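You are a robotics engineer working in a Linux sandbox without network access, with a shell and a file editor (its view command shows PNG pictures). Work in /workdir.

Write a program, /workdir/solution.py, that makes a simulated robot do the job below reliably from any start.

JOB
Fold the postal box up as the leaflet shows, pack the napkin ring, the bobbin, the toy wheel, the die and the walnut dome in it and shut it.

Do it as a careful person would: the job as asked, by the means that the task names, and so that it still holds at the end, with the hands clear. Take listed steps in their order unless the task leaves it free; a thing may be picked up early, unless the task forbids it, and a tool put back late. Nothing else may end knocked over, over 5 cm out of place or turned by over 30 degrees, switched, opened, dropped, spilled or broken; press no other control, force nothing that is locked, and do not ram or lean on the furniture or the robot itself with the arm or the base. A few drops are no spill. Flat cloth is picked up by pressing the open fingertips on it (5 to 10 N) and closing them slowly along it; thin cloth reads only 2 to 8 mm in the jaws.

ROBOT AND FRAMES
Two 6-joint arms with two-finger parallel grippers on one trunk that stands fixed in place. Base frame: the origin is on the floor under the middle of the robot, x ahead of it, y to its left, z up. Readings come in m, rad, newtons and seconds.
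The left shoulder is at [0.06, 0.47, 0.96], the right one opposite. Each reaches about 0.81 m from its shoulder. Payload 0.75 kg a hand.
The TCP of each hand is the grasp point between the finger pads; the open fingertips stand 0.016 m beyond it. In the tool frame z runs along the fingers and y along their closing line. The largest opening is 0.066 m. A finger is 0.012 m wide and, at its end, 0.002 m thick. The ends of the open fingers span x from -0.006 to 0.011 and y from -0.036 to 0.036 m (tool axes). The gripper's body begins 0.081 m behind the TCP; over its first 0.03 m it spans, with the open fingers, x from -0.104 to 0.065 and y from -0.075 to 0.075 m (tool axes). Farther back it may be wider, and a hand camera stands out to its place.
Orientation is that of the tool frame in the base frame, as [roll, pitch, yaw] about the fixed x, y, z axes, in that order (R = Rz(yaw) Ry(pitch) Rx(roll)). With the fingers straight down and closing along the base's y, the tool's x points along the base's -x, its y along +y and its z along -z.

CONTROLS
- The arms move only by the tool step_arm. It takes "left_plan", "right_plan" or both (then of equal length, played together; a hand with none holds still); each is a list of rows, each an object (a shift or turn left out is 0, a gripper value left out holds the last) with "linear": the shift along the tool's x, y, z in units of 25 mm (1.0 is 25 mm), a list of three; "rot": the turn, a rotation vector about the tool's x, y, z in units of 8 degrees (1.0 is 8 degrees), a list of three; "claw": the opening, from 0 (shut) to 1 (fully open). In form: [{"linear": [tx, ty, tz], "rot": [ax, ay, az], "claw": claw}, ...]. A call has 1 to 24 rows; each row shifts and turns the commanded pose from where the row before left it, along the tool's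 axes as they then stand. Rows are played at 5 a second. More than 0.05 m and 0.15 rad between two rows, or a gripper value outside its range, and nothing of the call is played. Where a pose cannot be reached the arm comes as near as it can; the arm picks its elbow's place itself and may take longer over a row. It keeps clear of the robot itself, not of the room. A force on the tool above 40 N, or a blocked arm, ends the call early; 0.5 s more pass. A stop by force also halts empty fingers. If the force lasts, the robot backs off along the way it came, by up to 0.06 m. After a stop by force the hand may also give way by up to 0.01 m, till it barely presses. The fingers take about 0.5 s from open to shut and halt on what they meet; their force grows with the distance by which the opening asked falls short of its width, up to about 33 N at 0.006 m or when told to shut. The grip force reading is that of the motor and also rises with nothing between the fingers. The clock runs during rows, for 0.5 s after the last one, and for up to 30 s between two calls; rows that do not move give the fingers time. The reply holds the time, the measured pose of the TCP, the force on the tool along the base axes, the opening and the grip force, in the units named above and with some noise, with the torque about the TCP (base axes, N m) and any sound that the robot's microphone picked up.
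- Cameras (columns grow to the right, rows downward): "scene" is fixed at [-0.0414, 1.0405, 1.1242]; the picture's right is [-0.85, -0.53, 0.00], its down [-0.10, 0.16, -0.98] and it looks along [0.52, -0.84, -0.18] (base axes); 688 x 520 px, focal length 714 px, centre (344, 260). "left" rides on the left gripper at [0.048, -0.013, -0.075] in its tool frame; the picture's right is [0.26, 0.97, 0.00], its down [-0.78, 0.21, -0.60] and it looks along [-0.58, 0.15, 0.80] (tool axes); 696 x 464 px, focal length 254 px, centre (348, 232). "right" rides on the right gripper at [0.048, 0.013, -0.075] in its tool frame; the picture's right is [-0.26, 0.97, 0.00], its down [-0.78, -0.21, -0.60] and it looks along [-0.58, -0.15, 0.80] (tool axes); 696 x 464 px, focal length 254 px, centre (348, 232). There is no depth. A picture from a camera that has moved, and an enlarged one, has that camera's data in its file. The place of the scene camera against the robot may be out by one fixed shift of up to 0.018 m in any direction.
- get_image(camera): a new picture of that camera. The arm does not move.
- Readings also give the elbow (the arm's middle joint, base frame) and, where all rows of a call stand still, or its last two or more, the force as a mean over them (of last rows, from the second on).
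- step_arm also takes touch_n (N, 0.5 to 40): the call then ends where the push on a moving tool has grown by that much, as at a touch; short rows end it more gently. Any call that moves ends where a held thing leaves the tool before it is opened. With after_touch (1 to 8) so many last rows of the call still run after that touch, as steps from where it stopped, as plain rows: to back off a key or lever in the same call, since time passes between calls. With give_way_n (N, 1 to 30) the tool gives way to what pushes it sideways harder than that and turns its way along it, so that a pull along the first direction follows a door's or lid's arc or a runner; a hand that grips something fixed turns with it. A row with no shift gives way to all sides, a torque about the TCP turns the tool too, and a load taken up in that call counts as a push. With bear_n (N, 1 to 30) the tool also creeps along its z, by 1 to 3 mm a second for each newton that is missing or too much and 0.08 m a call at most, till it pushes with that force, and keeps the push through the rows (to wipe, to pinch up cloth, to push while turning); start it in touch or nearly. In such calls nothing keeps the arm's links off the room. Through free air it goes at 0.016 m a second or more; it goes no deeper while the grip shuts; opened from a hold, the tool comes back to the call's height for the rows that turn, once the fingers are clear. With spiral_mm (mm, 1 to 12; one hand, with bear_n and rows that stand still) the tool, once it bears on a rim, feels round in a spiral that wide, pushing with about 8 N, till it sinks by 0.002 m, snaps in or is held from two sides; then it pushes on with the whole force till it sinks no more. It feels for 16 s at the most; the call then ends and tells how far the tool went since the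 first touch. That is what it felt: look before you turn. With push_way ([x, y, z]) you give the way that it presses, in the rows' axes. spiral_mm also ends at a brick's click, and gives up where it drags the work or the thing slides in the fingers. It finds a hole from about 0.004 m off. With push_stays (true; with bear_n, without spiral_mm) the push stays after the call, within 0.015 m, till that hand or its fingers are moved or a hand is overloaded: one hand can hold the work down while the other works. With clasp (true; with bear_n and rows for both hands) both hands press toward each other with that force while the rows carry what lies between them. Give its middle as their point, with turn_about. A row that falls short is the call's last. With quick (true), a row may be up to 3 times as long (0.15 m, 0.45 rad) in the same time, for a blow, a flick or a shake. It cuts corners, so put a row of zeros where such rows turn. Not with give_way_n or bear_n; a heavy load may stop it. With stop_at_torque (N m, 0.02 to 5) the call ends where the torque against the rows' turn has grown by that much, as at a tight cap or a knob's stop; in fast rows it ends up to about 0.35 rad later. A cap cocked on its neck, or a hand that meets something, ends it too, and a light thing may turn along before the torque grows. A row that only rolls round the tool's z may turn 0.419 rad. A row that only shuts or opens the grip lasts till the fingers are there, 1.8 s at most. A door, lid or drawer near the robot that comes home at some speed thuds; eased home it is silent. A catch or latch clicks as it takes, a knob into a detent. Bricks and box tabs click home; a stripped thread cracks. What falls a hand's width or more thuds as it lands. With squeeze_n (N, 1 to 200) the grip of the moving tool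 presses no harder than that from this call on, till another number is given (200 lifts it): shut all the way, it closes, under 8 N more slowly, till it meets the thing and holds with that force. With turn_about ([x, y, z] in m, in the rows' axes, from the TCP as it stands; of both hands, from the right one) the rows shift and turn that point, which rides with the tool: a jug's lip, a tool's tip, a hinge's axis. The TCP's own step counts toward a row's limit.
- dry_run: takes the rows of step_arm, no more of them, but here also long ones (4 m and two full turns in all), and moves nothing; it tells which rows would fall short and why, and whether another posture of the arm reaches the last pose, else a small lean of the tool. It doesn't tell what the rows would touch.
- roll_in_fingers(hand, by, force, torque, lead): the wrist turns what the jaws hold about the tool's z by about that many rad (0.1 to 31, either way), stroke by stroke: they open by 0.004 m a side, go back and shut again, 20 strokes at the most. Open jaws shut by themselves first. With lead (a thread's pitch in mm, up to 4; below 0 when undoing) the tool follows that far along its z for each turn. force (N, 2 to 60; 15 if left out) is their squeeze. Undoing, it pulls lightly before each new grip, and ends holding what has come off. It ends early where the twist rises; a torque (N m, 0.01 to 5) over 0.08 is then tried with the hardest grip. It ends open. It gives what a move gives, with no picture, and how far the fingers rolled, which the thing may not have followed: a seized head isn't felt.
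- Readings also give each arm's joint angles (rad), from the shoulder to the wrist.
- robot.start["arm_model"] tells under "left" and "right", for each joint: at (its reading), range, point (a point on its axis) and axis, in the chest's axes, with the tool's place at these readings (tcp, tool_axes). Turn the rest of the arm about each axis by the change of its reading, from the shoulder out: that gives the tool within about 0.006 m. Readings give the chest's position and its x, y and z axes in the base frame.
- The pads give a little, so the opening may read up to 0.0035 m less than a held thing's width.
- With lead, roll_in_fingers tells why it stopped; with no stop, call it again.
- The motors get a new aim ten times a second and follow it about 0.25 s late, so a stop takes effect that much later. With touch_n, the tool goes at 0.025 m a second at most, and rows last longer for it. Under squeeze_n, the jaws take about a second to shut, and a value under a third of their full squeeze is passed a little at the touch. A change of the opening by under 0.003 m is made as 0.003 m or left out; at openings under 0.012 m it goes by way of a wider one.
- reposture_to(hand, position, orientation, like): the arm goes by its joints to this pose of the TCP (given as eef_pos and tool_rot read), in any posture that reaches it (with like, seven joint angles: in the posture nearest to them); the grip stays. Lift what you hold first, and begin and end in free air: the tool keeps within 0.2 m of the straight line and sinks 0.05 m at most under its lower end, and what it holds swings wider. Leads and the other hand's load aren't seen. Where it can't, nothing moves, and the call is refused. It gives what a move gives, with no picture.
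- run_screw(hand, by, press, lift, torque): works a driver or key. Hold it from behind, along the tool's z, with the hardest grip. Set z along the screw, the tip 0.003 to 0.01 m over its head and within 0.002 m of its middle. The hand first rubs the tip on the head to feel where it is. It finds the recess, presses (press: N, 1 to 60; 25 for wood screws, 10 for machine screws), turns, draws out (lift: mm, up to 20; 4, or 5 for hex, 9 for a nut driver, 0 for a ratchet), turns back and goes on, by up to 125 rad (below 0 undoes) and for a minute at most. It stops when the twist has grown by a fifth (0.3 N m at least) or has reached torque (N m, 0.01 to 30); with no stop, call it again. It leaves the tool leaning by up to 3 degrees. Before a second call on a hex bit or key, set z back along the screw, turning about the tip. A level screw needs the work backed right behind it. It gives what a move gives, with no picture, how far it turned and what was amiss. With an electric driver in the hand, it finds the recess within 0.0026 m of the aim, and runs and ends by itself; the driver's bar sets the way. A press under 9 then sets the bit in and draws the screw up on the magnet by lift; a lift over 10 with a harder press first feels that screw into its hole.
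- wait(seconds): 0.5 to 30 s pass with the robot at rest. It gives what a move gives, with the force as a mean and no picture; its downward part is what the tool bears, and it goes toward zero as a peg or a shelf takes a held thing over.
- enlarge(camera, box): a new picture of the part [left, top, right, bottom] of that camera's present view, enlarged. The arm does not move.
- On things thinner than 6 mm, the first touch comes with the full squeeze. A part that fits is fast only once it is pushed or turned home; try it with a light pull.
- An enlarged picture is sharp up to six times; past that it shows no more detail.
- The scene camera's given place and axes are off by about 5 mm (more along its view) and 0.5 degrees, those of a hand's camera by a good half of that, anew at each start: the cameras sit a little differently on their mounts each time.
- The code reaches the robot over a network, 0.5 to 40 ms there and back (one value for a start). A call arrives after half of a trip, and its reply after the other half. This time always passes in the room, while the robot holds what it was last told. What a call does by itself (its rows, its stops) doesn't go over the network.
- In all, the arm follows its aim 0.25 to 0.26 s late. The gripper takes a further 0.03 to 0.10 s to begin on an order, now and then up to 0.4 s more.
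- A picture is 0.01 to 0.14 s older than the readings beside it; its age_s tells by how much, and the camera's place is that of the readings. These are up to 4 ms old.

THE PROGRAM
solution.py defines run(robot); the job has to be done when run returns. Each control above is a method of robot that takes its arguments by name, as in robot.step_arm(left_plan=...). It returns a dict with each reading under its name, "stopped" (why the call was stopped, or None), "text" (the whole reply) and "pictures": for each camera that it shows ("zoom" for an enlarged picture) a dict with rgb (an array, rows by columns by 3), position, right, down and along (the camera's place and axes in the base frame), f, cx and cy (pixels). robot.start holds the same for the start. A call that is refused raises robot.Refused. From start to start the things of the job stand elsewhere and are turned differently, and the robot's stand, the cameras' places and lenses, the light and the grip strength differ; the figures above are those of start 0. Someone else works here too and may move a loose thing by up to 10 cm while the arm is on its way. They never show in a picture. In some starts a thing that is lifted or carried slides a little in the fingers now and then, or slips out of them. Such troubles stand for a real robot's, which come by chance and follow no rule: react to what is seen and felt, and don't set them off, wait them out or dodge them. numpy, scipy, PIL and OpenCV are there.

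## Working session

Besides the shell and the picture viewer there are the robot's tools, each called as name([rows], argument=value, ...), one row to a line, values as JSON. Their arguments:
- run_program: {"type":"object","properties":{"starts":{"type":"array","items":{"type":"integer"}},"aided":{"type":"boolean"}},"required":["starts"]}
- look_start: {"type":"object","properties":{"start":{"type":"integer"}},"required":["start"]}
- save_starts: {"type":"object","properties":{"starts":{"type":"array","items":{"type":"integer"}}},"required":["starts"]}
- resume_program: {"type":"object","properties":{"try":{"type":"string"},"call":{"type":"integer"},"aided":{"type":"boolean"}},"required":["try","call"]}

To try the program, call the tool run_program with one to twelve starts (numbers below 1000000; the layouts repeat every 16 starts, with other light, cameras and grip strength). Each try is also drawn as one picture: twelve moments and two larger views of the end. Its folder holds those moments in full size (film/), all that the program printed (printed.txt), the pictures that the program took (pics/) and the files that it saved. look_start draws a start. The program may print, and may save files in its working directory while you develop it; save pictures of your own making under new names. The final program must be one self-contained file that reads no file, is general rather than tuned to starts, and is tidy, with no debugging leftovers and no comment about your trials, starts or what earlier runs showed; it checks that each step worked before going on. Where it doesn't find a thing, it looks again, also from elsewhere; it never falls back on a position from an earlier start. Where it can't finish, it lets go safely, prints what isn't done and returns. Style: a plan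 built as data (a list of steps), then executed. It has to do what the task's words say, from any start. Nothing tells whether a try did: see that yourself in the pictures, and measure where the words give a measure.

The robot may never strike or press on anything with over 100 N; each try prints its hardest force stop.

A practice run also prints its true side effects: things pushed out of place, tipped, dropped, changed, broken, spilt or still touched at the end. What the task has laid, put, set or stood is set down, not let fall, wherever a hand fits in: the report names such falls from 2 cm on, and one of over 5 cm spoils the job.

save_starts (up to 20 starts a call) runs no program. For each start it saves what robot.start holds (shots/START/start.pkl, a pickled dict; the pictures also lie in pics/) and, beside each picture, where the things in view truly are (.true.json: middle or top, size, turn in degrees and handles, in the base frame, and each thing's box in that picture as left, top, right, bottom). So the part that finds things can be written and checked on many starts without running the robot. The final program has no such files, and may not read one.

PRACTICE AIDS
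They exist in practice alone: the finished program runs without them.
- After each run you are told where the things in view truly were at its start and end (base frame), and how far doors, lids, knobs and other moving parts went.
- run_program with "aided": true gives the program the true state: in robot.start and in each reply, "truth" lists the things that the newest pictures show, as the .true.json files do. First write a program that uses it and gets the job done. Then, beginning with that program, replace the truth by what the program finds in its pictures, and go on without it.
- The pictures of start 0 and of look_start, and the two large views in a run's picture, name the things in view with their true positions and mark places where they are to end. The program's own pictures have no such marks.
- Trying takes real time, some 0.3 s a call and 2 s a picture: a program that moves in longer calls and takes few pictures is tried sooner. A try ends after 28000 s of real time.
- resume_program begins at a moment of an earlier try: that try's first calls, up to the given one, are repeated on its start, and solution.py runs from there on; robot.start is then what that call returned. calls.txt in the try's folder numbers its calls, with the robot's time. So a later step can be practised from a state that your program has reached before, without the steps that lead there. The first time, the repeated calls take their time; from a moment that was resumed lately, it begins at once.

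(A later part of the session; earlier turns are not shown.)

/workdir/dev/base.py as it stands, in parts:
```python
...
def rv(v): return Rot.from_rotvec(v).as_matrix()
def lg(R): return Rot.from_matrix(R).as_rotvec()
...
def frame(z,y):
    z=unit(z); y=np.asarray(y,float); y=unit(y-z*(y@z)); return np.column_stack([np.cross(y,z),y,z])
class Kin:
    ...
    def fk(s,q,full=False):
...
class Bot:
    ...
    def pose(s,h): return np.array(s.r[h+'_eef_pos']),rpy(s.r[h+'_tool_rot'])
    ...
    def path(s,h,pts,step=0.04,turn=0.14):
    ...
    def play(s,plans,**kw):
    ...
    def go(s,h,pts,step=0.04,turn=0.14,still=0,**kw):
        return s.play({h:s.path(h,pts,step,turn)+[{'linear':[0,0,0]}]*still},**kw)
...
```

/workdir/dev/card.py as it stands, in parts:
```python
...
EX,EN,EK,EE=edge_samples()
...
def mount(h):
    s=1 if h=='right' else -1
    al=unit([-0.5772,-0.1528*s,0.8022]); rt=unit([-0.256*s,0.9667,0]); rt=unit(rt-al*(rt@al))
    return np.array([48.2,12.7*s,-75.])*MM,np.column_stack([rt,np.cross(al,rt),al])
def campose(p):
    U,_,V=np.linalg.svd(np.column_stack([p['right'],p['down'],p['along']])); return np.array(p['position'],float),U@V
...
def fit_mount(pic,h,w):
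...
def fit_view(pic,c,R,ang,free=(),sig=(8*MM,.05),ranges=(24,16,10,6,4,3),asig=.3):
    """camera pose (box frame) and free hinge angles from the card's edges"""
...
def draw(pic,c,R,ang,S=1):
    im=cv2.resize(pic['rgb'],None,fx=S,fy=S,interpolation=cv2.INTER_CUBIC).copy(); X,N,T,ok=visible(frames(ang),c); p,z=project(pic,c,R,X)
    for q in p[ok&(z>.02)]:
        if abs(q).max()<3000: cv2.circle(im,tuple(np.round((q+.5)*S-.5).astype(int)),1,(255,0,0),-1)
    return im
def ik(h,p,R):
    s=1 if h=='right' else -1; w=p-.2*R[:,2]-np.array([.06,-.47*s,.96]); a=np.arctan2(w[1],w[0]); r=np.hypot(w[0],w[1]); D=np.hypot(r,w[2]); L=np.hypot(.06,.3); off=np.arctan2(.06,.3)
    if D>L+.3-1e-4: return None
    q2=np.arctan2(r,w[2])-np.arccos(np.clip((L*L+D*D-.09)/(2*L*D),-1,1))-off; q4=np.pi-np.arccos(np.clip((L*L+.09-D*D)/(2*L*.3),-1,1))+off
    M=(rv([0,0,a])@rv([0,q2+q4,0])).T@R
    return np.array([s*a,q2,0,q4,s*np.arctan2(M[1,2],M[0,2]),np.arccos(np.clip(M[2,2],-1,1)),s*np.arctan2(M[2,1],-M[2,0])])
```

run_program(starts=[14,0])

```text
start 14: the program ran to its end; ended at 104 s after 90 calls; force stops 0; side effects: none; picture: runs/006_start14/film.png
truly, at the start (base frame, m): postal box middle [0.531, -0.196, 0.741], turned -175.0 degrees; napkin ring middle [0.456, 0.033, 0.754], turned -90.0 degrees; postal box inside top [0.531, -0.197, 0.743], turned -175.0 degrees; bobbin middle [0.549, 0.169, 0.756], turned -86.0 degrees; toy wheel middle [0.604, 0.059, 0.75], turned -82.0 degrees; die middle [0.572, 0.23, 0.755], turned -72.0 degrees; walnut dome middle [0.642, 0.137, 0.754], turned -84.0 degrees; postal box right side middle [0.428, -0.205, 0.741], turned to 0.0 degrees (shut 90.0, open 0.0); postal box right front ear middle [0.418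, -0.095, 0.741], turned to -0.0 degrees (shut 90.0, open 0.0); postal box right back ear middle [0.438, -0.312, 0.741], turned to 0.0 degrees (shut 90.0, open 0.0); postal box front wall middle [0.521, -0.088, 0.741], turned to -0.0 degrees (shut 90.0, open 0.0); postal box wall top middle [0.519, -0.063, 0.741], turned to 0.0 degrees (shut 90.0, open 0.0); postal box inner wall middle [0.517, -0.039, 0.741], turned to 0.0 degrees (shut 90.0, open 0.0); postal box back wall middle [0.54, -0.304, 0.741], turned to -0.0 degrees (shut 90.0, open 0.0); brass corner pin middle [0.347, 0.433, 0.788], turned -90.0 degrees; brass corner pin middle [0.299, 0.433, 0.788], turned -90.0 degrees
truly, at the end (base frame, m): postal box middle [0.531, -0.196, 0.741], turned -175.0 degrees; napkin ring middle [0.456, 0.033, 0.754], turned -90.0 degrees; postal box inside top [0.531, -0.197, 0.743], turned -175.0 degrees; bobbin middle [0.549, 0.169, 0.756], turned -86.0 degrees; toy wheel middle [0.604, 0.059, 0.75], turned -82.0 degrees; die middle [0.572, 0.23, 0.755], turned -72.0 degrees; walnut dome middle [0.642, 0.137, 0.754], turned -84.0 degrees; postal box left side middle [0.633, -0.187, 0.741], turned to 0.0 degrees (shut 90.0, open 0.0); postal box front wall middle [0.521, -0.088, 0.741], turned to -0.0 degrees (shut 90.0, open 0.0); postal box right side middle [0.428, -0.205, 0.741], turned to 0.0 degrees (shut 90.0, open 0.0); postal box back wall middle [0.54, -0.304, 0.741], turned to -0.0 degrees (shut 90.0, open 0.0); postal box wall top middle [0.519, -0.063, 0.741], turned to 0.0 degrees (shut 90.0, open 0.0); postal box left front ear middle [0.623, -0.077, 0.741], turned to -0.0 degrees (shut 90.0, open 0.0); postal box inner wall middle [0.517, -0.039, 0.741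], turned to 0.0 degrees (shut 90.0, open 0.0); postal box right front ear middle [0.418, -0.095, 0.741], turned to -0.0 degrees (shut 90.0, open 0.0); postal box left back ear middle [0.643, -0.294, 0.741], turned to 0.0 degrees (shut 90.0, open 0.0)
truly, parts that move: postal box right side turns from 90 (shut) to 0 (open) degrees: 0 at the start, 0 to 0 on the way, 0 at the end; postal box right front ear turns from 90 (shut) to 0 (open) degrees: -0 at the start, -0 to -0 on the way, -0 at the end; postal box right back ear turns from 90 (shut) to 0 (open) degrees: 0 at the start, 0 to 0 on the way, 0 at the end; postal box front wall turns from 90 (shut) to 0 (open) degrees: -0 at the start, -0 to -0 on the way, -0 at the end; postal box wall top turns from 90 (shut) to 0 (open) degrees: 0 at the start, 0 to 0 on the way, 0 at the end; postal box inner wall turns from 90 (shut) to 0 (open) degrees: 0 at the start, 0 to 0 on the way, 0 at the end; postal box back wall turns from 90 (shut) to 0 (open) degrees: -0 at the start, -0 to -0 on the way, -0 at the end; postal box left side turns from 90 (shut) to 0 (open) degrees: 0 at the start, 0 to 0 on the way, 0 at the end
] F [1.1, 0.6, 2.0] w 0.066 gf 0.0 q [0.628, 0.309, 0.0, 1.979, -0.66, 0.534, 0.079]
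 right t 73.6 p [ 0.424  -0.2569  0.8616] err mm [-0.2  1.7 -7. ] deg [-0.6  0.6  0.2] F [3.8, 2.8, -1.9] w 0.066 gf 0.1 q [0.562, 0.195, 0.0, 2.101, -0.161, 0.433, 0.379]
 right t 76.0 p [ 0.4062 -0.4179  0.8932] err mm [-1.4  4.6  1.5] deg [ 0.8 -0.5 -0.3] F [-5.0, 0.8, -0.4] w 0.066 gf 0.0 q [-0.044, 0.101, 0.0, 2.079, 0.419, 0.963, -1.552]
 right t 77.5 p [ 0.5014 -0.3856  0.8735] err mm [-0.6  1.6  2.5] deg [ 0.9 -0.6 -0.1] F [-4.9, -1.6, -0.1] w 0.066 gf 0.1 q [0.194, 0.428, 0.0, 1.611, -0.016, 1.087, -0.951]
 right t 79.7 p [ 0.4782 -0.3933  0.9144] err mm [ -2.    1.5 -14. ] deg [0.6 1.7 0.2] F [0.2, 0.0, -2.5] w 0.066 gf 0.1 q [0.07, 0.389, 0.0, 1.552, 0.246, 1.342, -0.422]
 right t 81.9 p [ 0.5183 -0.2355  0.9202] err mm [0.5 0.2 4.3] deg [ 0.4 -0.2 -0.7] F [-8.0, -2.9, -1.8] w 0.066 gf 0.0 q [0.405, 0.737, 0.0, 0.929, 0.176, 1.634, -0.771]
 right t 84.4 p [ 0.5039 -0.291   0.8473] err mm [ -1.3   2.  -12.1] deg [-0.1  1.6 -0.2] F [5.5, 3.0, -1.1] w 0.066 gf 0.0 q [0.314, 0.576, 0.0, 1.461, 0.183, 1.131, -1.96]
 right t 86.6 p [ 0.537  -0.5208  0.8416] err mm [-0.2  5.  -0.7] deg [ 0.7 -0.2  0.1] F [-6.7, 2.3, -0.4] w 0.066 gf 0.2 q [-0.328, 0.897, 0.0, 1.052, 0.56, 1.681, -2.613]
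 right t 88.8 p [ 0.4714 -0.4434  0.8531] err mm [-0.8  1.3 -9.2] deg [1.2 1.  0.1] F [5.9, -2.2, -1.9] w 0.066 gf 0.1 q [-0.161, 0.386, 0.0, 1.852, 0.578, 1.0, -1.922]
 right t 90.7 p [ 0.5343 -0.5191  0.8801] err mm [0.8 3.1 0.4] deg [ 0.9 -0.5  0. ] F [-9.2, 2.1, -0.6] w 0.066 gf 0.1 q [-0.264, 0.939, 0.0, 0.813, 0.419, 1.939, -1.34]
 right t 92.7 p [ 0.4843 -0.4381  0.9038] err mm [  0.2  -0.7 -10.5] deg [ 0.9  1.4 -0.1] F [5.8, -1.1, -0.1] w 0.066 gf 0.2 q [0.049, 0.391, 0.0, 1.566, 0.061, 1.295, -1.176]
 right t 94.9 p [ 0.4876 -0.2335  0.8498] err mm [-0.4 -0.1  3.5] deg [ 0.2  0.3 -0.2] F [-4.0, -2.3, 1.6] w 0.066 gf 0.1 q [0.412, 0.471, 0.0, 1.667, 0.325, 0.801, -1.29]
 right t 97.0 p [ 0.5277 -0.3881  0.8938] err mm [-1.6  3.1 -1. ] deg [ 0.6  0.1 -0.4] F [-4.3, -0.6, -0.1] w 0.066 gf 0.0 q [0.15, 0.475, 0.0, 1.459, 0.058, 1.189, -2.065]
 right t 101.6 p [ 0.4834 -0.2272  0.902 ] err mm [ 1.4 -0.9  2.7] deg [ 0.6 -0.3  0.2] F [-6.2, -4.0, -1.3] w 0.066 gf 0.1 q [0.586, 0.646, 0.0, 1.152, -0.162, 1.515, 0.782]
 right t 103.8 p [ 0.5405 -0.1856  0.9002] err mm [0.7 2.4 3.2] deg [ 0.3 -0.3  0.4] F [-9.6, -3.8, -2.0] w 0.066 gf 0.0 q [0.44, 0.953, 0.0, 0.599, 0.272, 1.705, 1.342]

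start 0: the program ran to its end; ended at 102 s after 90 calls; force stops 0; side effects: none; picture: runs/006_start0/film.png
truly, at the start (base frame, m): postal box middle [0.539, -0.195, 0.741], turned 179.0 degrees; napkin ring middle [0.47, 0.077, 0.754], turned -84.0 degrees; postal box inside top [0.539, -0.196, 0.743], turned 179.0 degrees; bobbin middle [0.589, 0.221, 0.756], turned -76.0 degrees; toy wheel middle [0.591, 0.071, 0.75], turned -118.0 degrees; die middle [0.695, 0.192, 0.755], turned -42.0 degrees; walnut dome middle [0.663, 0.124, 0.754], turned -111.0 degrees; postal box right front ear middle [0.438, -0.083, 0.741], turned to -0.0 degrees (shut 90.0, open 0.0); cross divider middle [0.328, 0.602, 0.771], turned -90.0 degrees; cross divider middle [0.28, 0.602, 0.771], turned -90.0 degrees; postal box right side middle [0.436, -0.193, 0.741], turned to 0.0 degrees (shut 90.0, open 0.0); cross divider middle [0.376, 0.602, 0.771], turned -90.0 degrees; small slotted board middle [0.328, 0.603, 0.749], turned -90.0 degrees; postal box front wall middle [0.541, -0.086, 0.741], turned to -0.0 degrees (shut 90.0, open 0.0); postal box wall top middle [0.541, -0.061, 0.741], turned to 0.0 degrees (shut 90.0, open 0.0); postal box inner wall middle [0.541, -0.037, 0.741], turned to 0.0 degrees (shut 90.0, open 0.0)
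truly, at the end (base frame, m): postal box middle [0.539, -0.195, 0.741], turned 179.0 degrees; napkin ring middle [0.47, 0.077, 0.754], turned -84.0 degrees; postal box inside top [0.539, -0.196, 0.743], turned 179.0 degrees; bobbin middle [0.589, 0.221, 0.756], turned -76.0 degrees; toy wheel middle [0.591, 0.071, 0.75], turned -118.0 degrees; die middle [0.695, 0.192, 0.755], turned -42.0 degrees; walnut dome middle [0.663, 0.124, 0.754], turned -111.0 degrees; postal box front wall middle [0.541, -0.086, 0.741], turned to -0.0 degrees (shut 90.0, open 0.0); postal box left side middle [0.642, -0.196, 0.741], turned to 0.0 degrees (shut 90.0, open 0.0); postal box right side middle [0.436, -0.193, 0.741], turned to 0.0 degrees (shut 90.0, open 0.0); postal box back wall middle [0.537, -0.303, 0.741], turned to -0.0 degrees (shut 90.0, open 0.0); postal box wall top middle [0.541, -0.061, 0.741], turned to 0.0 degrees (shut 90.0, open 0.0); postal box left front ear middle [0.644, -0.086, 0.741], turned to -0.0 degrees (shut 90.0, open 0.0); postal box right front ear middle [0.438, -0.083, 0.741], turned to -0.0 degrees (shut 90.0, open 0.0); postal box inner wall middle [0.541, -0.037, 0.741], turned to 0.0 degrees (shut 90.0, open 0.0); postal box left back ear middle [0.64, -0.304, 0.741], turned to 0.0 degrees (shut 90.0, open 0.0)
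truly, parts that move: postal box right front ear turns from 90 (shut) to 0 (open) degrees: -0 at the start, -0 to -0 on the way, -0 at the end; postal box right side turns from 90 (shut) to 0 (open) degrees: 0 at the start, 0 to 0 on the way, 0 at the end; postal box front wall turns from 90 (shut) to 0 (open) degrees: -0 at the start, -0 to -0 on the way, -0 at the end; postal box wall top turns from 90 (shut) to 0 (open) degrees: 0 at the start, 0 to 0 on the way, 0 at the end; postal box inner wall turns from 90 (shut) to 0 (open) degrees: 0 at the start, 0 to 0 on the way, 0 at the end; postal box back wall turns from 90 (shut) to 0 (open) degrees: -0 at the start, -0 to -0 on the way, -0 at the end; postal box left side turns from 90 (shut) to 0 (open) degrees: 0 at the start, 0 to 0 on the way, 0 at the end; postal box right back ear turns from 90 (shut) to 0 (open) degrees: 0 at the start, 0 to 0 on the way, 0 at the end
 w 0.0661 gf 0.0 q [0.627, 0.312, 0.0, 1.979, -0.648, 0.538, 0.066]
 right t 72.5 p [ 0.4236 -0.2566  0.8613] err mm [-0.6  2.  -7.3] deg [-0.1  0.8  0.4] F [2.3, 2.7, -1.5] w 0.0661 gf 0.0 q [0.557, 0.194, 0.0, 2.105, -0.136, 0.429, 0.353]
 right t 74.8 p [ 0.4054 -0.4178  0.8931] err mm [-2.2  4.7  1.4] deg [ 1.3 -0.4 -0. ] F [-4.2, 0.4, -1.3] w 0.0661 gf 0.0 q [-0.047, 0.101, 0.0, 2.079, 0.426, 0.97, -1.566]
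 right t 76.3 p [ 0.5025 -0.3861  0.8708] err mm [ 0.5  1.1 -0.2] deg [ 1.  -0.1  0. ] F [-5.8, -1.7, -0.2] w 0.0661 gf 0.0 q [0.192, 0.438, 0.0, 1.6, -0.012, 1.094, -0.958]
 right t 78.4 p [ 0.4789 -0.3922  0.9156] err mm [ -1.3   2.6 -12.8] deg [0.6 1.3 0.1] F [1.8, 0.0, -1.2] w 0.0661 gf 0.1 q [0.072, 0.384, 0.0, 1.555, 0.246, 1.335, -0.421]
 right t 80.6 p [ 0.5172 -0.2348  0.9177] err mm [-0.6  0.9  1.8] deg [ 0.6  0.  -0.4] F [-8.3, -3.5, -0.7] w 0.0661 gf 0.1 q [0.405, 0.738, 0.0, 0.934, 0.182, 1.63, -0.777]
 right t 83.1 p [ 0.504  -0.2905  0.8479] err mm [ -1.2   2.5 -11.5] deg [0.1 1.3 0.1] F [5.3, 1.6, -1.2] w 0.0661 gf 0.1 q [0.314, 0.574, 0.0, 1.463, 0.185, 1.127, -1.967]
 right t 85.2 p [ 0.5352 -0.5222  0.8378] err mm [-2.   3.6 -4.5] deg [ 1.  -0.  -0.1] F [-6.9, 2.5, 0.2] w 0.0661 gf 0.0 q [-0.333, 0.901, 0.0, 1.061, 0.564, 1.676, -2.62]
 right t 87.3 p [ 0.4701 -0.4438  0.8528] err mm [-2.1  0.9 -9.5] deg [ 1.6  1.  -0.1] F [4.1, -1.5, -0.7] w 0.0661 gf 0.0 q [-0.164, 0.384, 0.0, 1.857, 0.585, 1.002, -1.93]
 right t 89.3 p [ 0.5345 -0.5181  0.8773] err mm [ 1.   4.1 -2.4] deg [ 1.2 -0.2 -0.2] F [-8.7, 3.9, 0.1] w 0.0661 gf 0.1 q [-0.264, 0.948, 0.0, 0.813, 0.426, 1.939, -1.335]
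 right t 91.2 p [ 0.4854 -0.4365  0.9029] err mm [  1.3   0.9 -11.4] deg [ 1.   1.2 -0.1] F [5.9, 0.1, -0.1] w 0.0661 gf 0.1 q [0.049, 0.393, 0.0, 1.567, 0.063, 1.288, -1.176]
 right t 93.3 p [ 0.487  -0.2315  0.85  ] err mm [-1.   1.9  3.7] deg [ 0.6  0.2 -0.1] F [-2.3, -0.6, 1.5] w 0.0661 gf 0.0 q [0.414, 0.471, 0.0, 1.669, 0.335, 0.799, -1.297]
 right t 95.5 p [ 0.5273 -0.3867  0.8942] err mm [-2.   4.5 -0.6] deg [ 1.   0.1 -0.4] F [-5.7, -1.5, -0.3] w 0.0661 gf 0.1 q [0.152, 0.473, 0.0, 1.461, 0.065, 1.187, -2.066]
 right t 100.0 p [ 0.4834 -0.2261  0.9017] err mm [1.4 0.2 2.4] deg [ 0.4 -0.1 -0.1] F [-5.2, -4.2, -0.3] w 0.0661 gf 0.0 q [0.588, 0.651, 0.0, 1.143, -0.161, 1.522, 0.784]
 right t 102.1 p [ 0.5401 -0.1863  0.8986] err mm [0.3 1.7 1.6] deg [ 0.5 -0.3  0.3] F [-9.4, -4.1, -0.3] w 0.0661 gf 0.1 q [0.436, 0.942, 0.0, 0.623, 0.276, 1.689, 1.339]
```

```bash
cd /workdir; cat > dev/cal1.py <<'E'
import sys,time; sys.path.insert(0,'dev')
from card import *
TP=np.load('dev/true_poses.npy'); out={}; ims=[]
for s in(14,0):
    st=pickle.load(open(f'shots/{s}/start.pkl','rb')); log=[e for e in pickle.load(open(f'runs/006_start{s}/log.pkl','rb')) if e['kind']=='pic']
    ms=[fit_mount(e['pic'],'right',.066) for e in log[:4]]; print([((m[0]*1e3).round(2),round(m[2],2)) for m in ms])
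    mc,mR,_=ms[0]; P=TP[s]; Rb=rv([0,0,P[2]]); tb=np.array([P[0],P[1],TABLE+HALF]); c0,R0=mount('right'); out[s]=[]
    for k,e in enumerate(log):
        c,R=campose(e['pic']); Rt=R@R0.T; pt=c-Rt@c0
        c,R=pt+Rt@mc,Rt@mR; t0=time.time()
        c1,R1,_,inf=fit_view(e['pic'],Rb.T@(c-tb),Rb.T@R,{},ranges=(32,32,24,16,10,6,4,3),sig=(.01,.06))
        Rtt=Rb@R1@mR.T; ptt=Rb@c1+tb-Rtt@mc
        if k<12 or inf['good']<.8: print(s,k,inf['n'],round(inf['good'],2),round(inf['rms'],2),((ptt-pt)*1e3).round(1),np.degrees(lg(Rtt@Rt.T)).round(1),(inf['sd'][:3]*1e3).round(2),round(time.time()-t0,2))
        out[s].append(dict(r=e['r'],cmd=e['cmd'],p=ptt,R=Rtt,pt=pt,Rt=Rt,inf=inf))
        if k in(3,8): ims.append(draw(e['pic'],c1,R1,{}))
pickle.dump(out,open('dev/cal1.pkl','wb'))
cv2.imwrite('pics/a.png',np.vstack([np.hstack(ims[:2]),np.hstack(ims[2:])])[...,::-1])
E
python3 dev/cal1.py
```

```text
[(array([ 51.87,  12.28, -77.57]), np.float64(1.0)), (array([ 51.9 ,  12.34, -77.64]), np.float64(0.98)), (array([ 51.9 ,  12.31, -77.49]), np.float64(0.98)), (array([ 51.87,  12.27, -77.6 ]), np.float64(1.0))]
14 0 380 1.0 0.34 [-0.2  4.1  1. ] [ 1.4 -2.5  1.6] [0.75 1.23 0.46] 0.07
14 1 263 0.93 0.31 [-0.3  1.4  0.1] [-0.1 -2.1  1.3] [0.96 0.54 0.86] 0.05
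14 2 346 0.96 0.35 [-4.4  4.7 -1.3] [ 0.3 -1.   2.2] [0.64 0.44 1.17] 0.06
14 3 336 0.99 0.36 [-1.1 -0.6 -0.6] [-1.  -2.3  0.7] [0.66 0.56 0.72] 0.06
14 4 235 1.0 0.17 [-0.5  3.2  1.7] [-0.2 -1.6  1.5] [1.1  1.48 0.87] 0.05
14 5 332 0.98 0.29 [-1.1  0.9 -1.5] [-0.8 -2.2  0.9] [0.54 0.63 0.81] 0.06
14 6 205 1.0 0.23 [ 0.1  1.5 -0.4] [-0.3 -1.9  1.1] [0.8  1.69 0.25] 0.04
14 7 384 0.99 0.31 [-1.6  1.5 -3.3] [-0.2 -2.6  0.3] [0.6  0.75 0.7 ] 0.06
14 8 425 0.9 0.31 [-1.1  0.7 -2.4] [-0.6 -2.2  0.2] [0.44 0.66 0.67] 0.05
14 9 443 0.9 0.36 [-2.  -0.1 -1.7] [-1.2 -1.9  0.2] [0.53 0.69 0.99] 0.06
14 10 182 0.99 0.25 [ 0.3  1.9 -1.2] [ 0.5 -1.5  1.5] [1.71 2.71 1.11] 0.04
14 11 300 0.93 0.33 [-0.9  1.3  0.1] [ 0.4 -1.9  1.3] [0.9  2.01 0.64] 0.05
[(array([ 46.26,  13.55, -76.37]), np.float64(1.0)), (array([ 46.2 ,  13.67, -76.33]), np.float64(1.0)), (array([ 46.18,  13.64, -76.29]), np.float64(1.0)), (array([ 46.21,  13.59, -76.34]), np.float64(1.0))]
0 0 421 0.99 0.35 [-2.6 -2.4 -0.9] [1.  0.6 4.8] [0.71 1.18 0.43] 0.06
0 1 285 0.95 0.3 [-0.2  1.7 -1.1] [-0.5 -0.7  4.4] [0.83 0.69 0.77] 0.06
0 2 325 0.99 0.35 [ 1.8 -3.2 -3. ] [-2.6 -0.1  3.6] [0.79 0.39 0.96] 0.06
0 3 344 1.0 0.34 [ 0.3  2.1 -1.7] [-1.2 -1.3  4.2] [0.55 0.52 0.56] 0.06
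0 4 222 1.0 0.18 [ 0.8  0.8 -0.8] [-0.9  0.2  4.5] [0.82 1.49 0.86] 0.05
0 5 325 0.99 0.29 [ 0.3  3.1 -0.4] [ 0.1 -1.2  4.5] [0.5  0.76 0.81] 0.06
0 6 205 1.0 0.23 [0.5 2.3 0.5] [ 1.  -1.   4.5] [0.78 1.7  0.24] 0.05
0 7 403 0.98 0.33 [0.  2.4 0.7] [ 1.7 -2.6  3.8] [0.55 0.88 0.62] 0.06
0 8 445 0.94 0.32 [1.2 1.9 1.8] [ 1.5 -2.8  3.5] [0.4  0.76 0.58] 0.07
0 9 451 0.97 0.35 [1.7 2.9 2.2] [ 0.6 -3.   3.5] [0.49 0.69 0.91] 0.06
0 10 228 0.99 0.25 [0.  2.6 0.5] [1.5 0.2 4.6] [0.78 1.53 0.56] 0.05
0 11 279 0.94 0.27 [-0.4 -1.8 -0.3] [ 0.4 -0.3  4.6] [1.05 2.06 0.56] 0.06
```

View /workdir/pics/a.png

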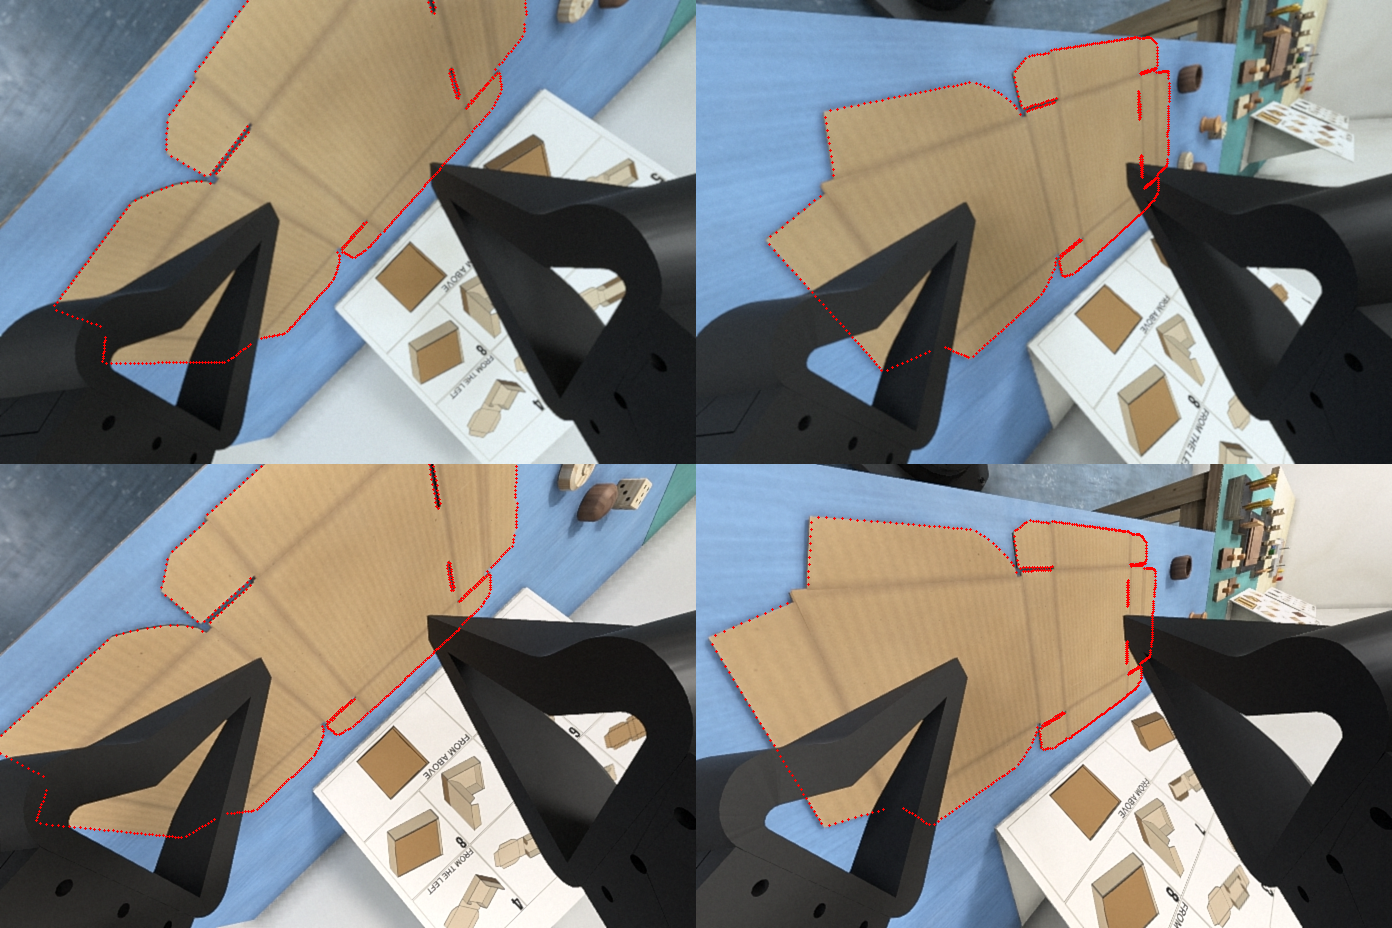

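```bash
cd /workdir; cat > dev/cal2.py <<'E'
import sys,time; sys.path.insert(0,'dev')
from card import *
out=pickle.load(open('dev/cal1.pkl','rb'))
import collections
acc=collections.defaultdict(list)
for s in out:
    for o in out[s]:
        f=o['inf']; g=(f['G']*f['N']).sum(1)*1e-3
        for i,e,w,gg in zip(f['i'],f['e'],f['w'],g):
            if abs(e)<2 and w>.5 and gg>1: acc[EE[i]].append(e/gg)
for e,v in sorted(acc.items()):
    i=np.flatnonzero(EE==e)
    if abs(np.median(v))>.15: print(NAMES[EK[i[0]]],(EX[i].mean(0)[:2]*1e3).round(),EN[i[0]][:2].round(1),len(v),round(np.median(v),2),round(np.std(v),2))
for s in out:
    st=pickle.load(open(f'shots/{s}/start.pkl','rb')); K=Kin(st['arm_model']['right'],np.array(st['chest position']))
    Y=[];F=collections.defaultdict(list)
    sk=lambda v:np.array([[0,-v[2],v[1]],[v[2],0,-v[0]],[-v[1],v[0],0]])
    for o in out[s]:
        q=np.array(o['r']['right_joint angles']); p,R,J,P=K.fk(q,True); y=np.r_[(o['p']-o['pt'])*1e3,np.degrees(lg(o['R']@o['Rt'].T))]
        S=np.r_[[1e3]*3,[57.3]*3][:,None]; J=J*S; Y.append(y); idx=[0,1,3,4,5,6]
        F['joint'].append(J[:,idx]*.0175)
        F['tool'].append(np.block([[R,np.zeros((3,3))],[np.zeros((3,3)),R]]))
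        F['world'].append(np.eye(6))
        ms=[(P[3]*.5+P[1]*.5,.8),(P[4],.7),(P[5],.3),(p-R[:,2]*.1,.7)]; st_=[1,3,5,6]
        tau=np.array([sum(m*9.8*np.cross(c-P[j],[0,0,-1])@(J[3:,j]/57.3) for (c,m),k in zip(ms,st_) if k>=j) for j in range(7)])
        F['grav'].append((J*tau)[:,[1,3,4,5]]*.0175)
        qc=ik('right',*o['cmd']['right']); F['lash'].append((J*np.sign(qc-q))[:,idx]*.0175)
        F['sin'].append(np.hstack([(J*np.sin(q))[:,idx],(J*np.cos(q))[:,idx]])*.0175)
    Y=np.array(Y); print('start',s,'sd',Y.std(0).round(2))
    W=np.array([1,1,1,4,4,4.])
    for combo in (['joint'],['tool'],['tool','world'],['joint','tool','world'],['joint','tool','world','grav'],['joint','tool','world','lash'],['joint','tool','world','sin'],['joint','tool','world','grav','lash'],['joint','tool','world','grav','lash','sin']):
        A=np.concatenate([np.array(F[k]) for k in combo],2); A2=(A*W[None,:,None]).reshape(-1,A.shape[2])
        x=np.linalg.solve(A2.T@A2+np.eye(A2.shape[1])*.1,A2.T@(Y*W).ravel()); print(combo,(Y-A@x).std(0).round(2)); 
        if len(combo) in(1,5): print('    ',x.round(2))
E
python3 dev/cal2.py
```

```text
base [80. 26.] [-0.  1.] 21 0.15 0.23
right front ear [110.  84.] [ 0. -1.] 272 -0.27 0.18
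right front ear [138.  98.] [ 1. -0.] 55 0.69 0.35
right front ear [100. 123.] [0. 1.] 135 -0.22 0.19
right back ear [-108.   84.] [-0. -1.] 678 -0.16 0.16
left front ear [110. -84.] [-0.  1.] 59 -0.2 0.21
left front ear [138. -98.] [1. 0.] 35 0.91 0.17
left front ear [ 100. -123.] [-0. -1.] 40 -0.19 0.2
left back ear [-132.  -98.] [-1. -0.] 116 0.2 0.17
front wall [89. 82.] [-0.2  1. ] 24 0.16 0.29
front wall [111. -83.] [-0. -1.] 42 -0.16 0.15
wall top [133.  78.] [0. 1.] 12 0.37 0.39
wall top [133. -78.] [ 0. -1.] 2 0.42 0.22
inner wall [156.  77.] [0.1 1. ] 103 0.41 0.24
inner wall [176.  69.] [1. 0.] 15 0.23 0.35
inner wall [179.  44.] [1. 0.] 25 0.23 0.36
inner wall [176. -69.] [1. 0.] 18 0.17 0.22
inner wall [156. -77.] [ 0.1 -1. ] 29 0.19 0.23
right lid wing [-136.   81.] [1.  0.2] 35 0.33 0.15
right lid wing [-139.   88.] [0.8 0.5] 78 0.17 0.18
right lid wing [-153.  101.] [0.6 0.8] 147 -0.18 0.19
right lid wing [-277.   95.] [-0.9  0.4] 270 0.47 0.33
left lid wing [-136.  -81.] [ 1.  -0.2] 20 0.21 0.49
left lid wing [-153. -101.] [ 0.6 -0.8] 36 -0.22 0.39
left lid wing [-166. -108.] [ 0.4 -0.9] 46 -0.21 0.32
left lid wing [-277.  -95.] [-0.9 -0.4] 152 0.77 0.33
lid flap [-309.   66.] [-0.4  0.9] 230 -0.15 0.32
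start 14 sd [1.3  1.7  1.2  0.79 0.39 0.59]
['joint'] [1.07 1.01 1.   0.13 0.29 0.13]
     [ 0.33 -0.77  1.32 -0.1  -2.04 -1.52]
['tool'] [1.43 1.9  1.3  0.89 0.51 0.4 ]
     [ 0.62  0.65  0.67  0.13 -0.76 -1.73]
['tool', 'world'] [0.92 1.1  0.97 0.73 0.37 0.47]
['joint', 'tool', 'world'] [0.58 0.63 0.88 0.14 0.26 0.06]
['joint', 'tool', 'world', 'grav'] [0.56 0.62 0.86 0.14 0.26 0.07]
['joint', 'tool', 'world', 'lash'] [0.58 0.63 0.87 0.14 0.25 0.06]
['joint', 'tool', 'world', 'sin'] [0.57 0.59 0.86 0.13 0.25 0.06]
['joint', 'tool', 'world', 'grav', 'lash'] [0.56 0.62 0.85 0.14 0.25 0.07]
     [ 0.09  0.    0.14  0.03 -1.65 -0.74  0.12  0.    0.19 -0.02 -0.13 -0.74
 -3.06  1.07  0.62 -0.14 -0.35  0.17 -0.03  0.11  0.34 -0.16  0.01  0.03
  0.   -0.02  0.01  0.01]
['joint', 'tool', 'world', 'grav', 'lash', 'sin'] [0.57 0.57 0.86 0.13 0.25 0.06]
start 0 sd [1.04 1.92 1.33 1.11 1.22 0.45]
['joint'] [0.73 1.43 0.88 0.19 0.2  0.07]
     [-0.01  0.43 -0.57  0.28  0.85 -4.67]
['tool'] [1.01 1.76 1.25 0.31 0.31 0.23]
     [-0.28  0.39  1.08 -0.04  0.37 -4.6 ]
['tool', 'world'] [1.09 1.41 1.14 0.26 0.24 0.21]
['joint', 'tool', 'world'] [0.63 0.81 0.54 0.12 0.18 0.06]
['joint', 'tool', 'world', 'grav'] [0.63 0.81 0.54 0.12 0.18 0.06]
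['joint', 'tool', 'world', 'lash'] [0.64 0.81 0.53 0.12 0.17 0.06]
['joint', 'tool', 'world', 'sin'] [0.65 0.72 0.52 0.12 0.18 0.07]
['joint', 'tool', 'world', 'grav', 'lash'] [0.64 0.81 0.53 0.12 0.17 0.06]
     [ 0.09 -0.36  0.26  0.21  0.75 -2.19 -0.05  0.2   1.3   0.09  0.11 -2.18
  3.41 -0.99 -1.47 -0.1  -0.09  0.27  0.   -0.01 -0.02 -0.04 -0.    0.01
  0.   -0.21  0.01 -0.  ]
['joint', 'tool', 'world', 'grav', 'lash', 'sin'] [0.65 0.71 0.52 0.12 0.17 0.07]
```

```bash
cd /workdir; cat > dev/cal3.py <<'E'
import sys,time; sys.path.insert(0,'dev')
from card import *
np.set_printoptions(linewidth=200,suppress=True)
out=pickle.load(open('dev/cal1.pkl','rb')); idx=[0,1,3,4,5,6]
for s in out:
    st=pickle.load(open(f'shots/{s}/start.pkl','rb')); K=Kin(st['arm_model']['right'],np.array(st['chest position']))
    D=[];T=[];M=[];G=[];pq=None
    for o in out[s]:
        q=ik('right',o['pt'],o['Rt']); qc=ik('right',*o['cmd']['right']); p,R,J,P=K.fk(q,True)
        tau=J.T@np.r_[o['r']['right_mean force'],o['r']['right_wrist_torque']]
        ms=[(P[3]*.5+P[1]*.5,.8),(P[4],.7),(P[5],.3),(p-R[:,2]*.1,.7)]; st_=[1,3,5,6]
        g=np.array([sum(m*9.8*np.cross(c-P[j],[0,0,-1])@(J[3:,j]) for (c,m),k in zip(ms,st_) if k>=j) for j in range(7)])
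        if pq is not None: D.append((qc-q)[idx]);T.append(tau[idx]);M.append((qc-pq)[idx]);G.append(g[idx])
        pq=qc
    D,T,M,G=map(np.array,(D,T,M,G))
    print('start',s)
    for j in range(6):
        A=np.c_[D[:,j],G[:,j],np.ones(len(D))]; x=np.linalg.lstsq(A,T[:,j],rcond=None)[0]
        big=np.abs(M[:,j])>.04; B=np.c_[np.sign(M[:,j]),G[:,j],np.ones(len(D)),np.sign(M[:,j])*np.abs(G[:,j])][big]; y=np.linalg.lstsq(B,D[big,j],rcond=None)[0]
        print(j,'tau~',x.round(2),'res',(T[:,j]-A@x).std().round(3),'| dq mrad~',(y*1e3).round(1),'res',((D[big,j]-B@y).std()*1e3).round(1),'pos',(np.percentile(D[big&(M[:,j]>0),j],[10,50,90])*1e3).round(1),'neg',(np.percentile(D[big&(M[:,j]<0),j],[10,50,90])*1e3).round(1),'G',G[:,j].mean().round(1))
    if s==14: print(np.c_[M[:,1:3],D[:,1:3]*1e3,G[:,1:3],T[:,1:3]][:20].round(2))
E
python3 dev/cal3.py
```

```text
start 14
0 tau~ [-16.01   0.     0.04] res 0.322 | dq mrad~ [3.2 0.  0.1 0. ] res 2.2 pos [1.  3.5 5.8] neg [-5.7 -2.7 -0.4] G 0.0
1 tau~ [-5.36  0.12 -0.7 ] res 0.36 | dq mrad~ [-2.6 -5.9 38.2  2.7] res 10.1 pos [ 4.7  9.1 12.5] neg [-31.1 -24.5   8.3] G 7.5
2 tau~ [-92.04   1.13  -4.06] res 0.848 | dq mrad~ [ 28.9   2.3 -12.3  -6.4] res 6.7 pos [-10.    3.9   8. ] neg [-13.8  -8.2  -2.1] G 3.7
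3 tau~ [-1.44  0.19  0.  ] res 0.141 | dq mrad~ [ 1.  34.4 -3.2  0.6] res 7.6 pos [-18.2  -9.3  -2. ] neg [-15.5  -8.    4. ] G -0.1
4 tau~ [44.12 -0.65  0.14] res 0.794 | dq mrad~ [2.3 0.2 2.2 2.1] res 4.7 pos [ 0.1  4.8 10.5] neg [-5.4 -0.3  5.2] G -0.1
5 tau~ [ 0.13 10.56  0.  ] res 0.024 | dq mrad~ [     4.6  13294.8      4.5 -33957.5] res 8.5 pos [-5.8  7.4 18.2] neg [-5.   1.4 10. ] G -0.0
[[ -0.65   1.53 -24.11   2.79   7.09   3.48   0.32  -1.33]
 [ -0.1    0.1    5.09 -10.34   6.56   3.66   0.45   1.24]
 [ -0.09   0.11 -15.29  -6.61   6.06   3.57   0.81   0.54]
 [  0.14  -0.28  12.66  -9.4    7.02   3.92   0.3    1.44]
 [ -0.08   0.07 -12.35 -11.63   6.49   3.67   0.66   0.92]
 [  0.4   -0.54   6.95  -5.83   8.62   3.92   0.42   1.53]
 [ -0.11   0.2  -31.12   6.     7.95   3.56   0.41  -1.21]
 [  0.14  -0.11  11.58 -13.85   8.3    3.5    0.03   1.3 ]
 [ -0.19   0.27 -31.14  -0.79   7.42   3.26   0.25  -1.25]
 [  0.09  -0.46  12.44 -14.27   8.39   4.     0.48   1.6 ]
 [  0.08  -0.1   11.05  -8.25   9.03   4.28   0.56   1.87]
 [ -0.12   0.34 -31.43   4.99   8.34   3.94   0.02  -1.71]
 [ -0.19   0.3  -26.87   7.02   7.24   3.81   0.08  -1.37]
 [  0.2   -0.25   7.53  -8.03   8.06   3.82   0.03   1.2 ]
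 [ -0.4    0.47 -30.53   7.97   6.09   3.77   0.29  -1.02]
 [  0.48  -0.71   9.11  -5.9    8.65   4.06   0.34   1.44]
 [ -0.42   0.92 -27.2    7.61   5.78   3.14   0.46  -1.03]
 [  0.68  -1.46   2.78   3.09   9.82   4.24   0.37   1.36]
 [ -0.43   0.65  -3.64 -14.56   7.9    4.04   0.58   1.15]
 [  0.02   0.13  11.11   4.05   7.94   4.04  -0.65  -0.41]]
start 0
0 tau~ [-11.19   0.     0.03] res 0.346 | dq mrad~ [3.1 0.  0.3 0. ] res 2.7 pos [0.8 3.2 5.6] neg [-6.3 -2.2  0.2] G 0.0
1 tau~ [-2.83  0.15 -0.89] res 0.348 | dq mrad~ [-11.4  -5.1  29.3   3.5] res 10.6 pos [0.1 4.8 8.8] neg [-33.4 -25.    7.6] G 7.5
2 tau~ [-83.03   1.21  -4.34] res 0.844 | dq mrad~ [ 25.5   4.1 -18.3  -5.2] res 7.4 pos [-6.8  6.  12.5] neg [-15.1  -6.9   0.2] G 3.7
3 tau~ [0.77 0.2  0.03] res 0.131 | dq mrad~ [ -2.7  17.1 -13.9  19.2] res 7.7 pos [-26.9 -12.6  -8.8] neg [-24.5 -15.8  -5.7] G -0.1
4 tau~ [40.28 -0.5   0.21] res 0.776 | dq mrad~ [ 3.2 -3.   0.4 -3. ] res 5.3 pos [-1.9  4.2  8.9] neg [-11.   -3.1   5.6] G -0.1
5 tau~ [-0.72 56.34  0.01] res 0.028 | dq mrad~ [   -0.1  -167.8     8.2 35246. ] res 8.5 pos [ 0.1  9.1 20.8] neg [-2.7  3.8 15.2] G -0.0
```

```bash
cd /workdir; cat >> dev/card.py <<'E'
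def fk(h,q):
    s=1 if h=='right' else -1; A=rv([0,0,s*q[0]]); B=A@rv([0,q[1],0]); C=B@rv([0,q[3],0]); R=C@rv([0,0,s*q[4]])@rv([0,q[5],0])@rv([0,0,s*q[6]])
    return np.array([.06,-.47*s,.96])+B@[.06,0,.3]+C@[0,0,.3]+R@[0,0,.2],R
def quiet():
    import sys
    sys.stdout=open('out.txt','w',buffering=1)
E
cat > solution.py <<'E'
import sys; sys.path.insert(0,'/workdir/dev')
from card import *
def run(robot):
    quiet(); np.set_printoptions(linewidth=200,suppress=True)
    b=Bot(robot); D=frame([0,0,-1],[0,1,0]); h='right'
    p0=np.array([.48,-.62,.82]); b.go(h,[(p0+[0,0,.1],D),(p0,D)],still=2); q0=ik(h,p0,D)
    def show(tag):
        qc=ik(h,*b.cmd[h]); q=ik(h,*b.pose(h)); print(tag,'dq',((q-q0)*1e3).round(0)[[0,1,3,4,5,6]],'lag',((qc-q)*1e3).round(0)[[0,1,3,4,5,6]],'F',b.r[h+'_force'],b.r[h+'_wrist_torque'],'p',(b.pose(h)[0]*1e3).round(1),(b.cmd[h][0]*1e3).round(1))
    show('0')
    seq=[1,2,3,2,1,0,-1,-2,-3,-4,-5,-4,-3,-2,-1,0]
    for k in seq:
        b.go(h,[fk(h,q0+k*.01*np.array([1,1,0,-1,1,1,1]))]); show(k)
    for z in (.79,.77,.76,.755,.75,.745,.74,.735,.73,.725,.73,.735,.74,.745,.75,.755,.76,.765,.77,.775,.78,.785,.79):
        b.go(h,[(np.array([.48,-.62,z]),D)]); show(z)
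    b.play({h:[{'linear':[0,0,.2]}]*14},touch_n=3); show('touch'); print(b.r['text'][-300:])
    b.go(h,[],still=3); show('still')
    b.go(h,[(b.cmd[h][0]+[0,0,.05],b.cmd[h][1])],still=3); show('up')
    r=robot.reposture_to(hand=h,position=p0.tolist(),orientation=Rot.from_matrix(D).as_euler('xyz').tolist()); b.r.update(r); b.cmd[h]=(p0,D); show('repost'); print(r['clock'])
    b.go(h,[],still=3); show('still')
    b.go(h,[(p0+[0,0,-.055],D)],still=1); show('down')
    b.play({h:[{'linear':[0,0,0]}]*10},bear_n=8); show('bear')
    b.go(h,[],still=3); show('still')
    b.go(h,[(b.cmd[h][0]+[0,0,.05],b.cmd[h][1])],still=3); show('up')
E
```

```text
(no output)
```

run_program(starts=[14])

```text
start 14: the program ran to its end; ended at 47 s after 49 calls; force stops 3, the hardest at 52 N; side effects: none; picture: runs/007_start14/film.png
truly, at the start (base frame, m): postal box middle [0.531, -0.196, 0.741], turned -175.0 degrees; napkin ring middle [0.456, 0.033, 0.754], turned -90.0 degrees; postal box inside top [0.531, -0.197, 0.743], turned -175.0 degrees; bobbin middle [0.549, 0.169, 0.756], turned -86.0 degrees; toy wheel middle [0.604, 0.059, 0.75], turned -82.0 degrees; die middle [0.572, 0.23, 0.755], turned -72.0 degrees; walnut dome middle [0.642, 0.137, 0.754], turned -84.0 degrees; postal box right side middle [0.428, -0.205, 0.741], turned to 0.0 degrees (shut 90.0, open 0.0); postal box right front ear middle [0.418, -0.095, 0.741], turned to -0.0 degrees (shut 90.0, open 0.0); postal box right back ear middle [0.438, -0.312, 0.741], turned to 0.0 degrees (shut 90.0, open 0.0); postal box front wall middle [0.521, -0.088, 0.741], turned to -0.0 degrees (shut 90.0, open 0.0); postal box wall top middle [0.519, -0.063, 0.741], turned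 to 0.0 degrees (shut 90.0, open 0.0); postal box inner wall middle [0.517, -0.039, 0.741], turned to 0.0 degrees (shut 90.0, open 0.0); postal box back wall middle [0.54, -0.304, 0.741], turned to -0.0 degrees (shut 90.0, open 0.0); brass corner pin middle [0.347, 0.433, 0.788], turned -90.0 degrees; brass corner pin middle [0.299, 0.433, 0.788], turned -90.0 degrees
truly, at the end (base frame, m): postal box middle [0.531, -0.196, 0.741], turned -175.0 degrees; napkin ring middle [0.456, 0.033, 0.754], turned -90.0 degrees; postal box inside top [0.531, -0.197, 0.743], turned -175.0 degrees; bobbin middle [0.549, 0.169, 0.756], turned -86.0 degrees; toy wheel middle [0.604, 0.059, 0.75], turned -82.0 degrees; die middle [0.572, 0.23, 0.755], turned -72.0 degrees; walnut dome middle [0.642, 0.137, 0.754], turned -84.0 degrees; postal box lid flap middle [0.558, -0.504, 0.741], turned to 0.0 degrees (shut 90.0, open 0.0); postal box right lid wing middle [0.457, -0.417, 0.741], turned to 0.0 degrees (shut 90.0, open 0.0); postal box lid middle [0.549, -0.406, 0.741], turned to 0.0 degrees (shut 90.0, open 0.0); postal box left lid wing middle [0.643, -0.401, 0.741], turned to 0.0 degrees (shut 90.0, open 0.0); postal box right back ear middle [0.438, -0.312, 0.741], turned to 0.0 degrees (shut 90.0, open 0.0); postal box back wall middle [0.54, -0.304, 0.741], turned to -0.0 degrees (shut 90.0, open 0.0); brass corner pin middle [0.347, 0.433, 0.788], turned -90.0 degrees; brass corner pin middle [0.299, 0.433, 0.788], turned -90.0 degrees; brass corner pin middle [0.347, 0.481, 0.788], turned -90.0 degrees
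truly, parts that move: postal box right side turns from 90 (shut) to 0 (open) degrees: 0 at the start, 0 to 0 on the way, 0 at the end; postal box right front ear turns from 90 (shut) to 0 (open) degrees: -0 at the start, -0 to -0 on the way, -0 at the end; postal box right back ear turns from 90 (shut) to 0 (open) degrees: 0 at the start, 0 to 0 on the way, 0 at the end; postal box front wall turns from 90 (shut) to 0 (open) degrees: -0 at the start, -0 to -0 on the way, -0 at the end; postal box wall top turns from 90 (shut) to 0 (open) degrees: 0 at the start, 0 to 0 on the way, 0 at the end; postal box inner wall turns from 90 (shut) to 0 (open) degrees: 0 at the start, 0 to 0 on the way, 0 at the end; postal box back wall turns from 90 (shut) to 0 (open) degrees: -0 at the start, -0 to -0 on the way, -0 at the end; postal box lid flap turns from 90 (shut) to 0 (open) degrees: 0 at the start, 0 to 0 on the way, 0 at the end
```

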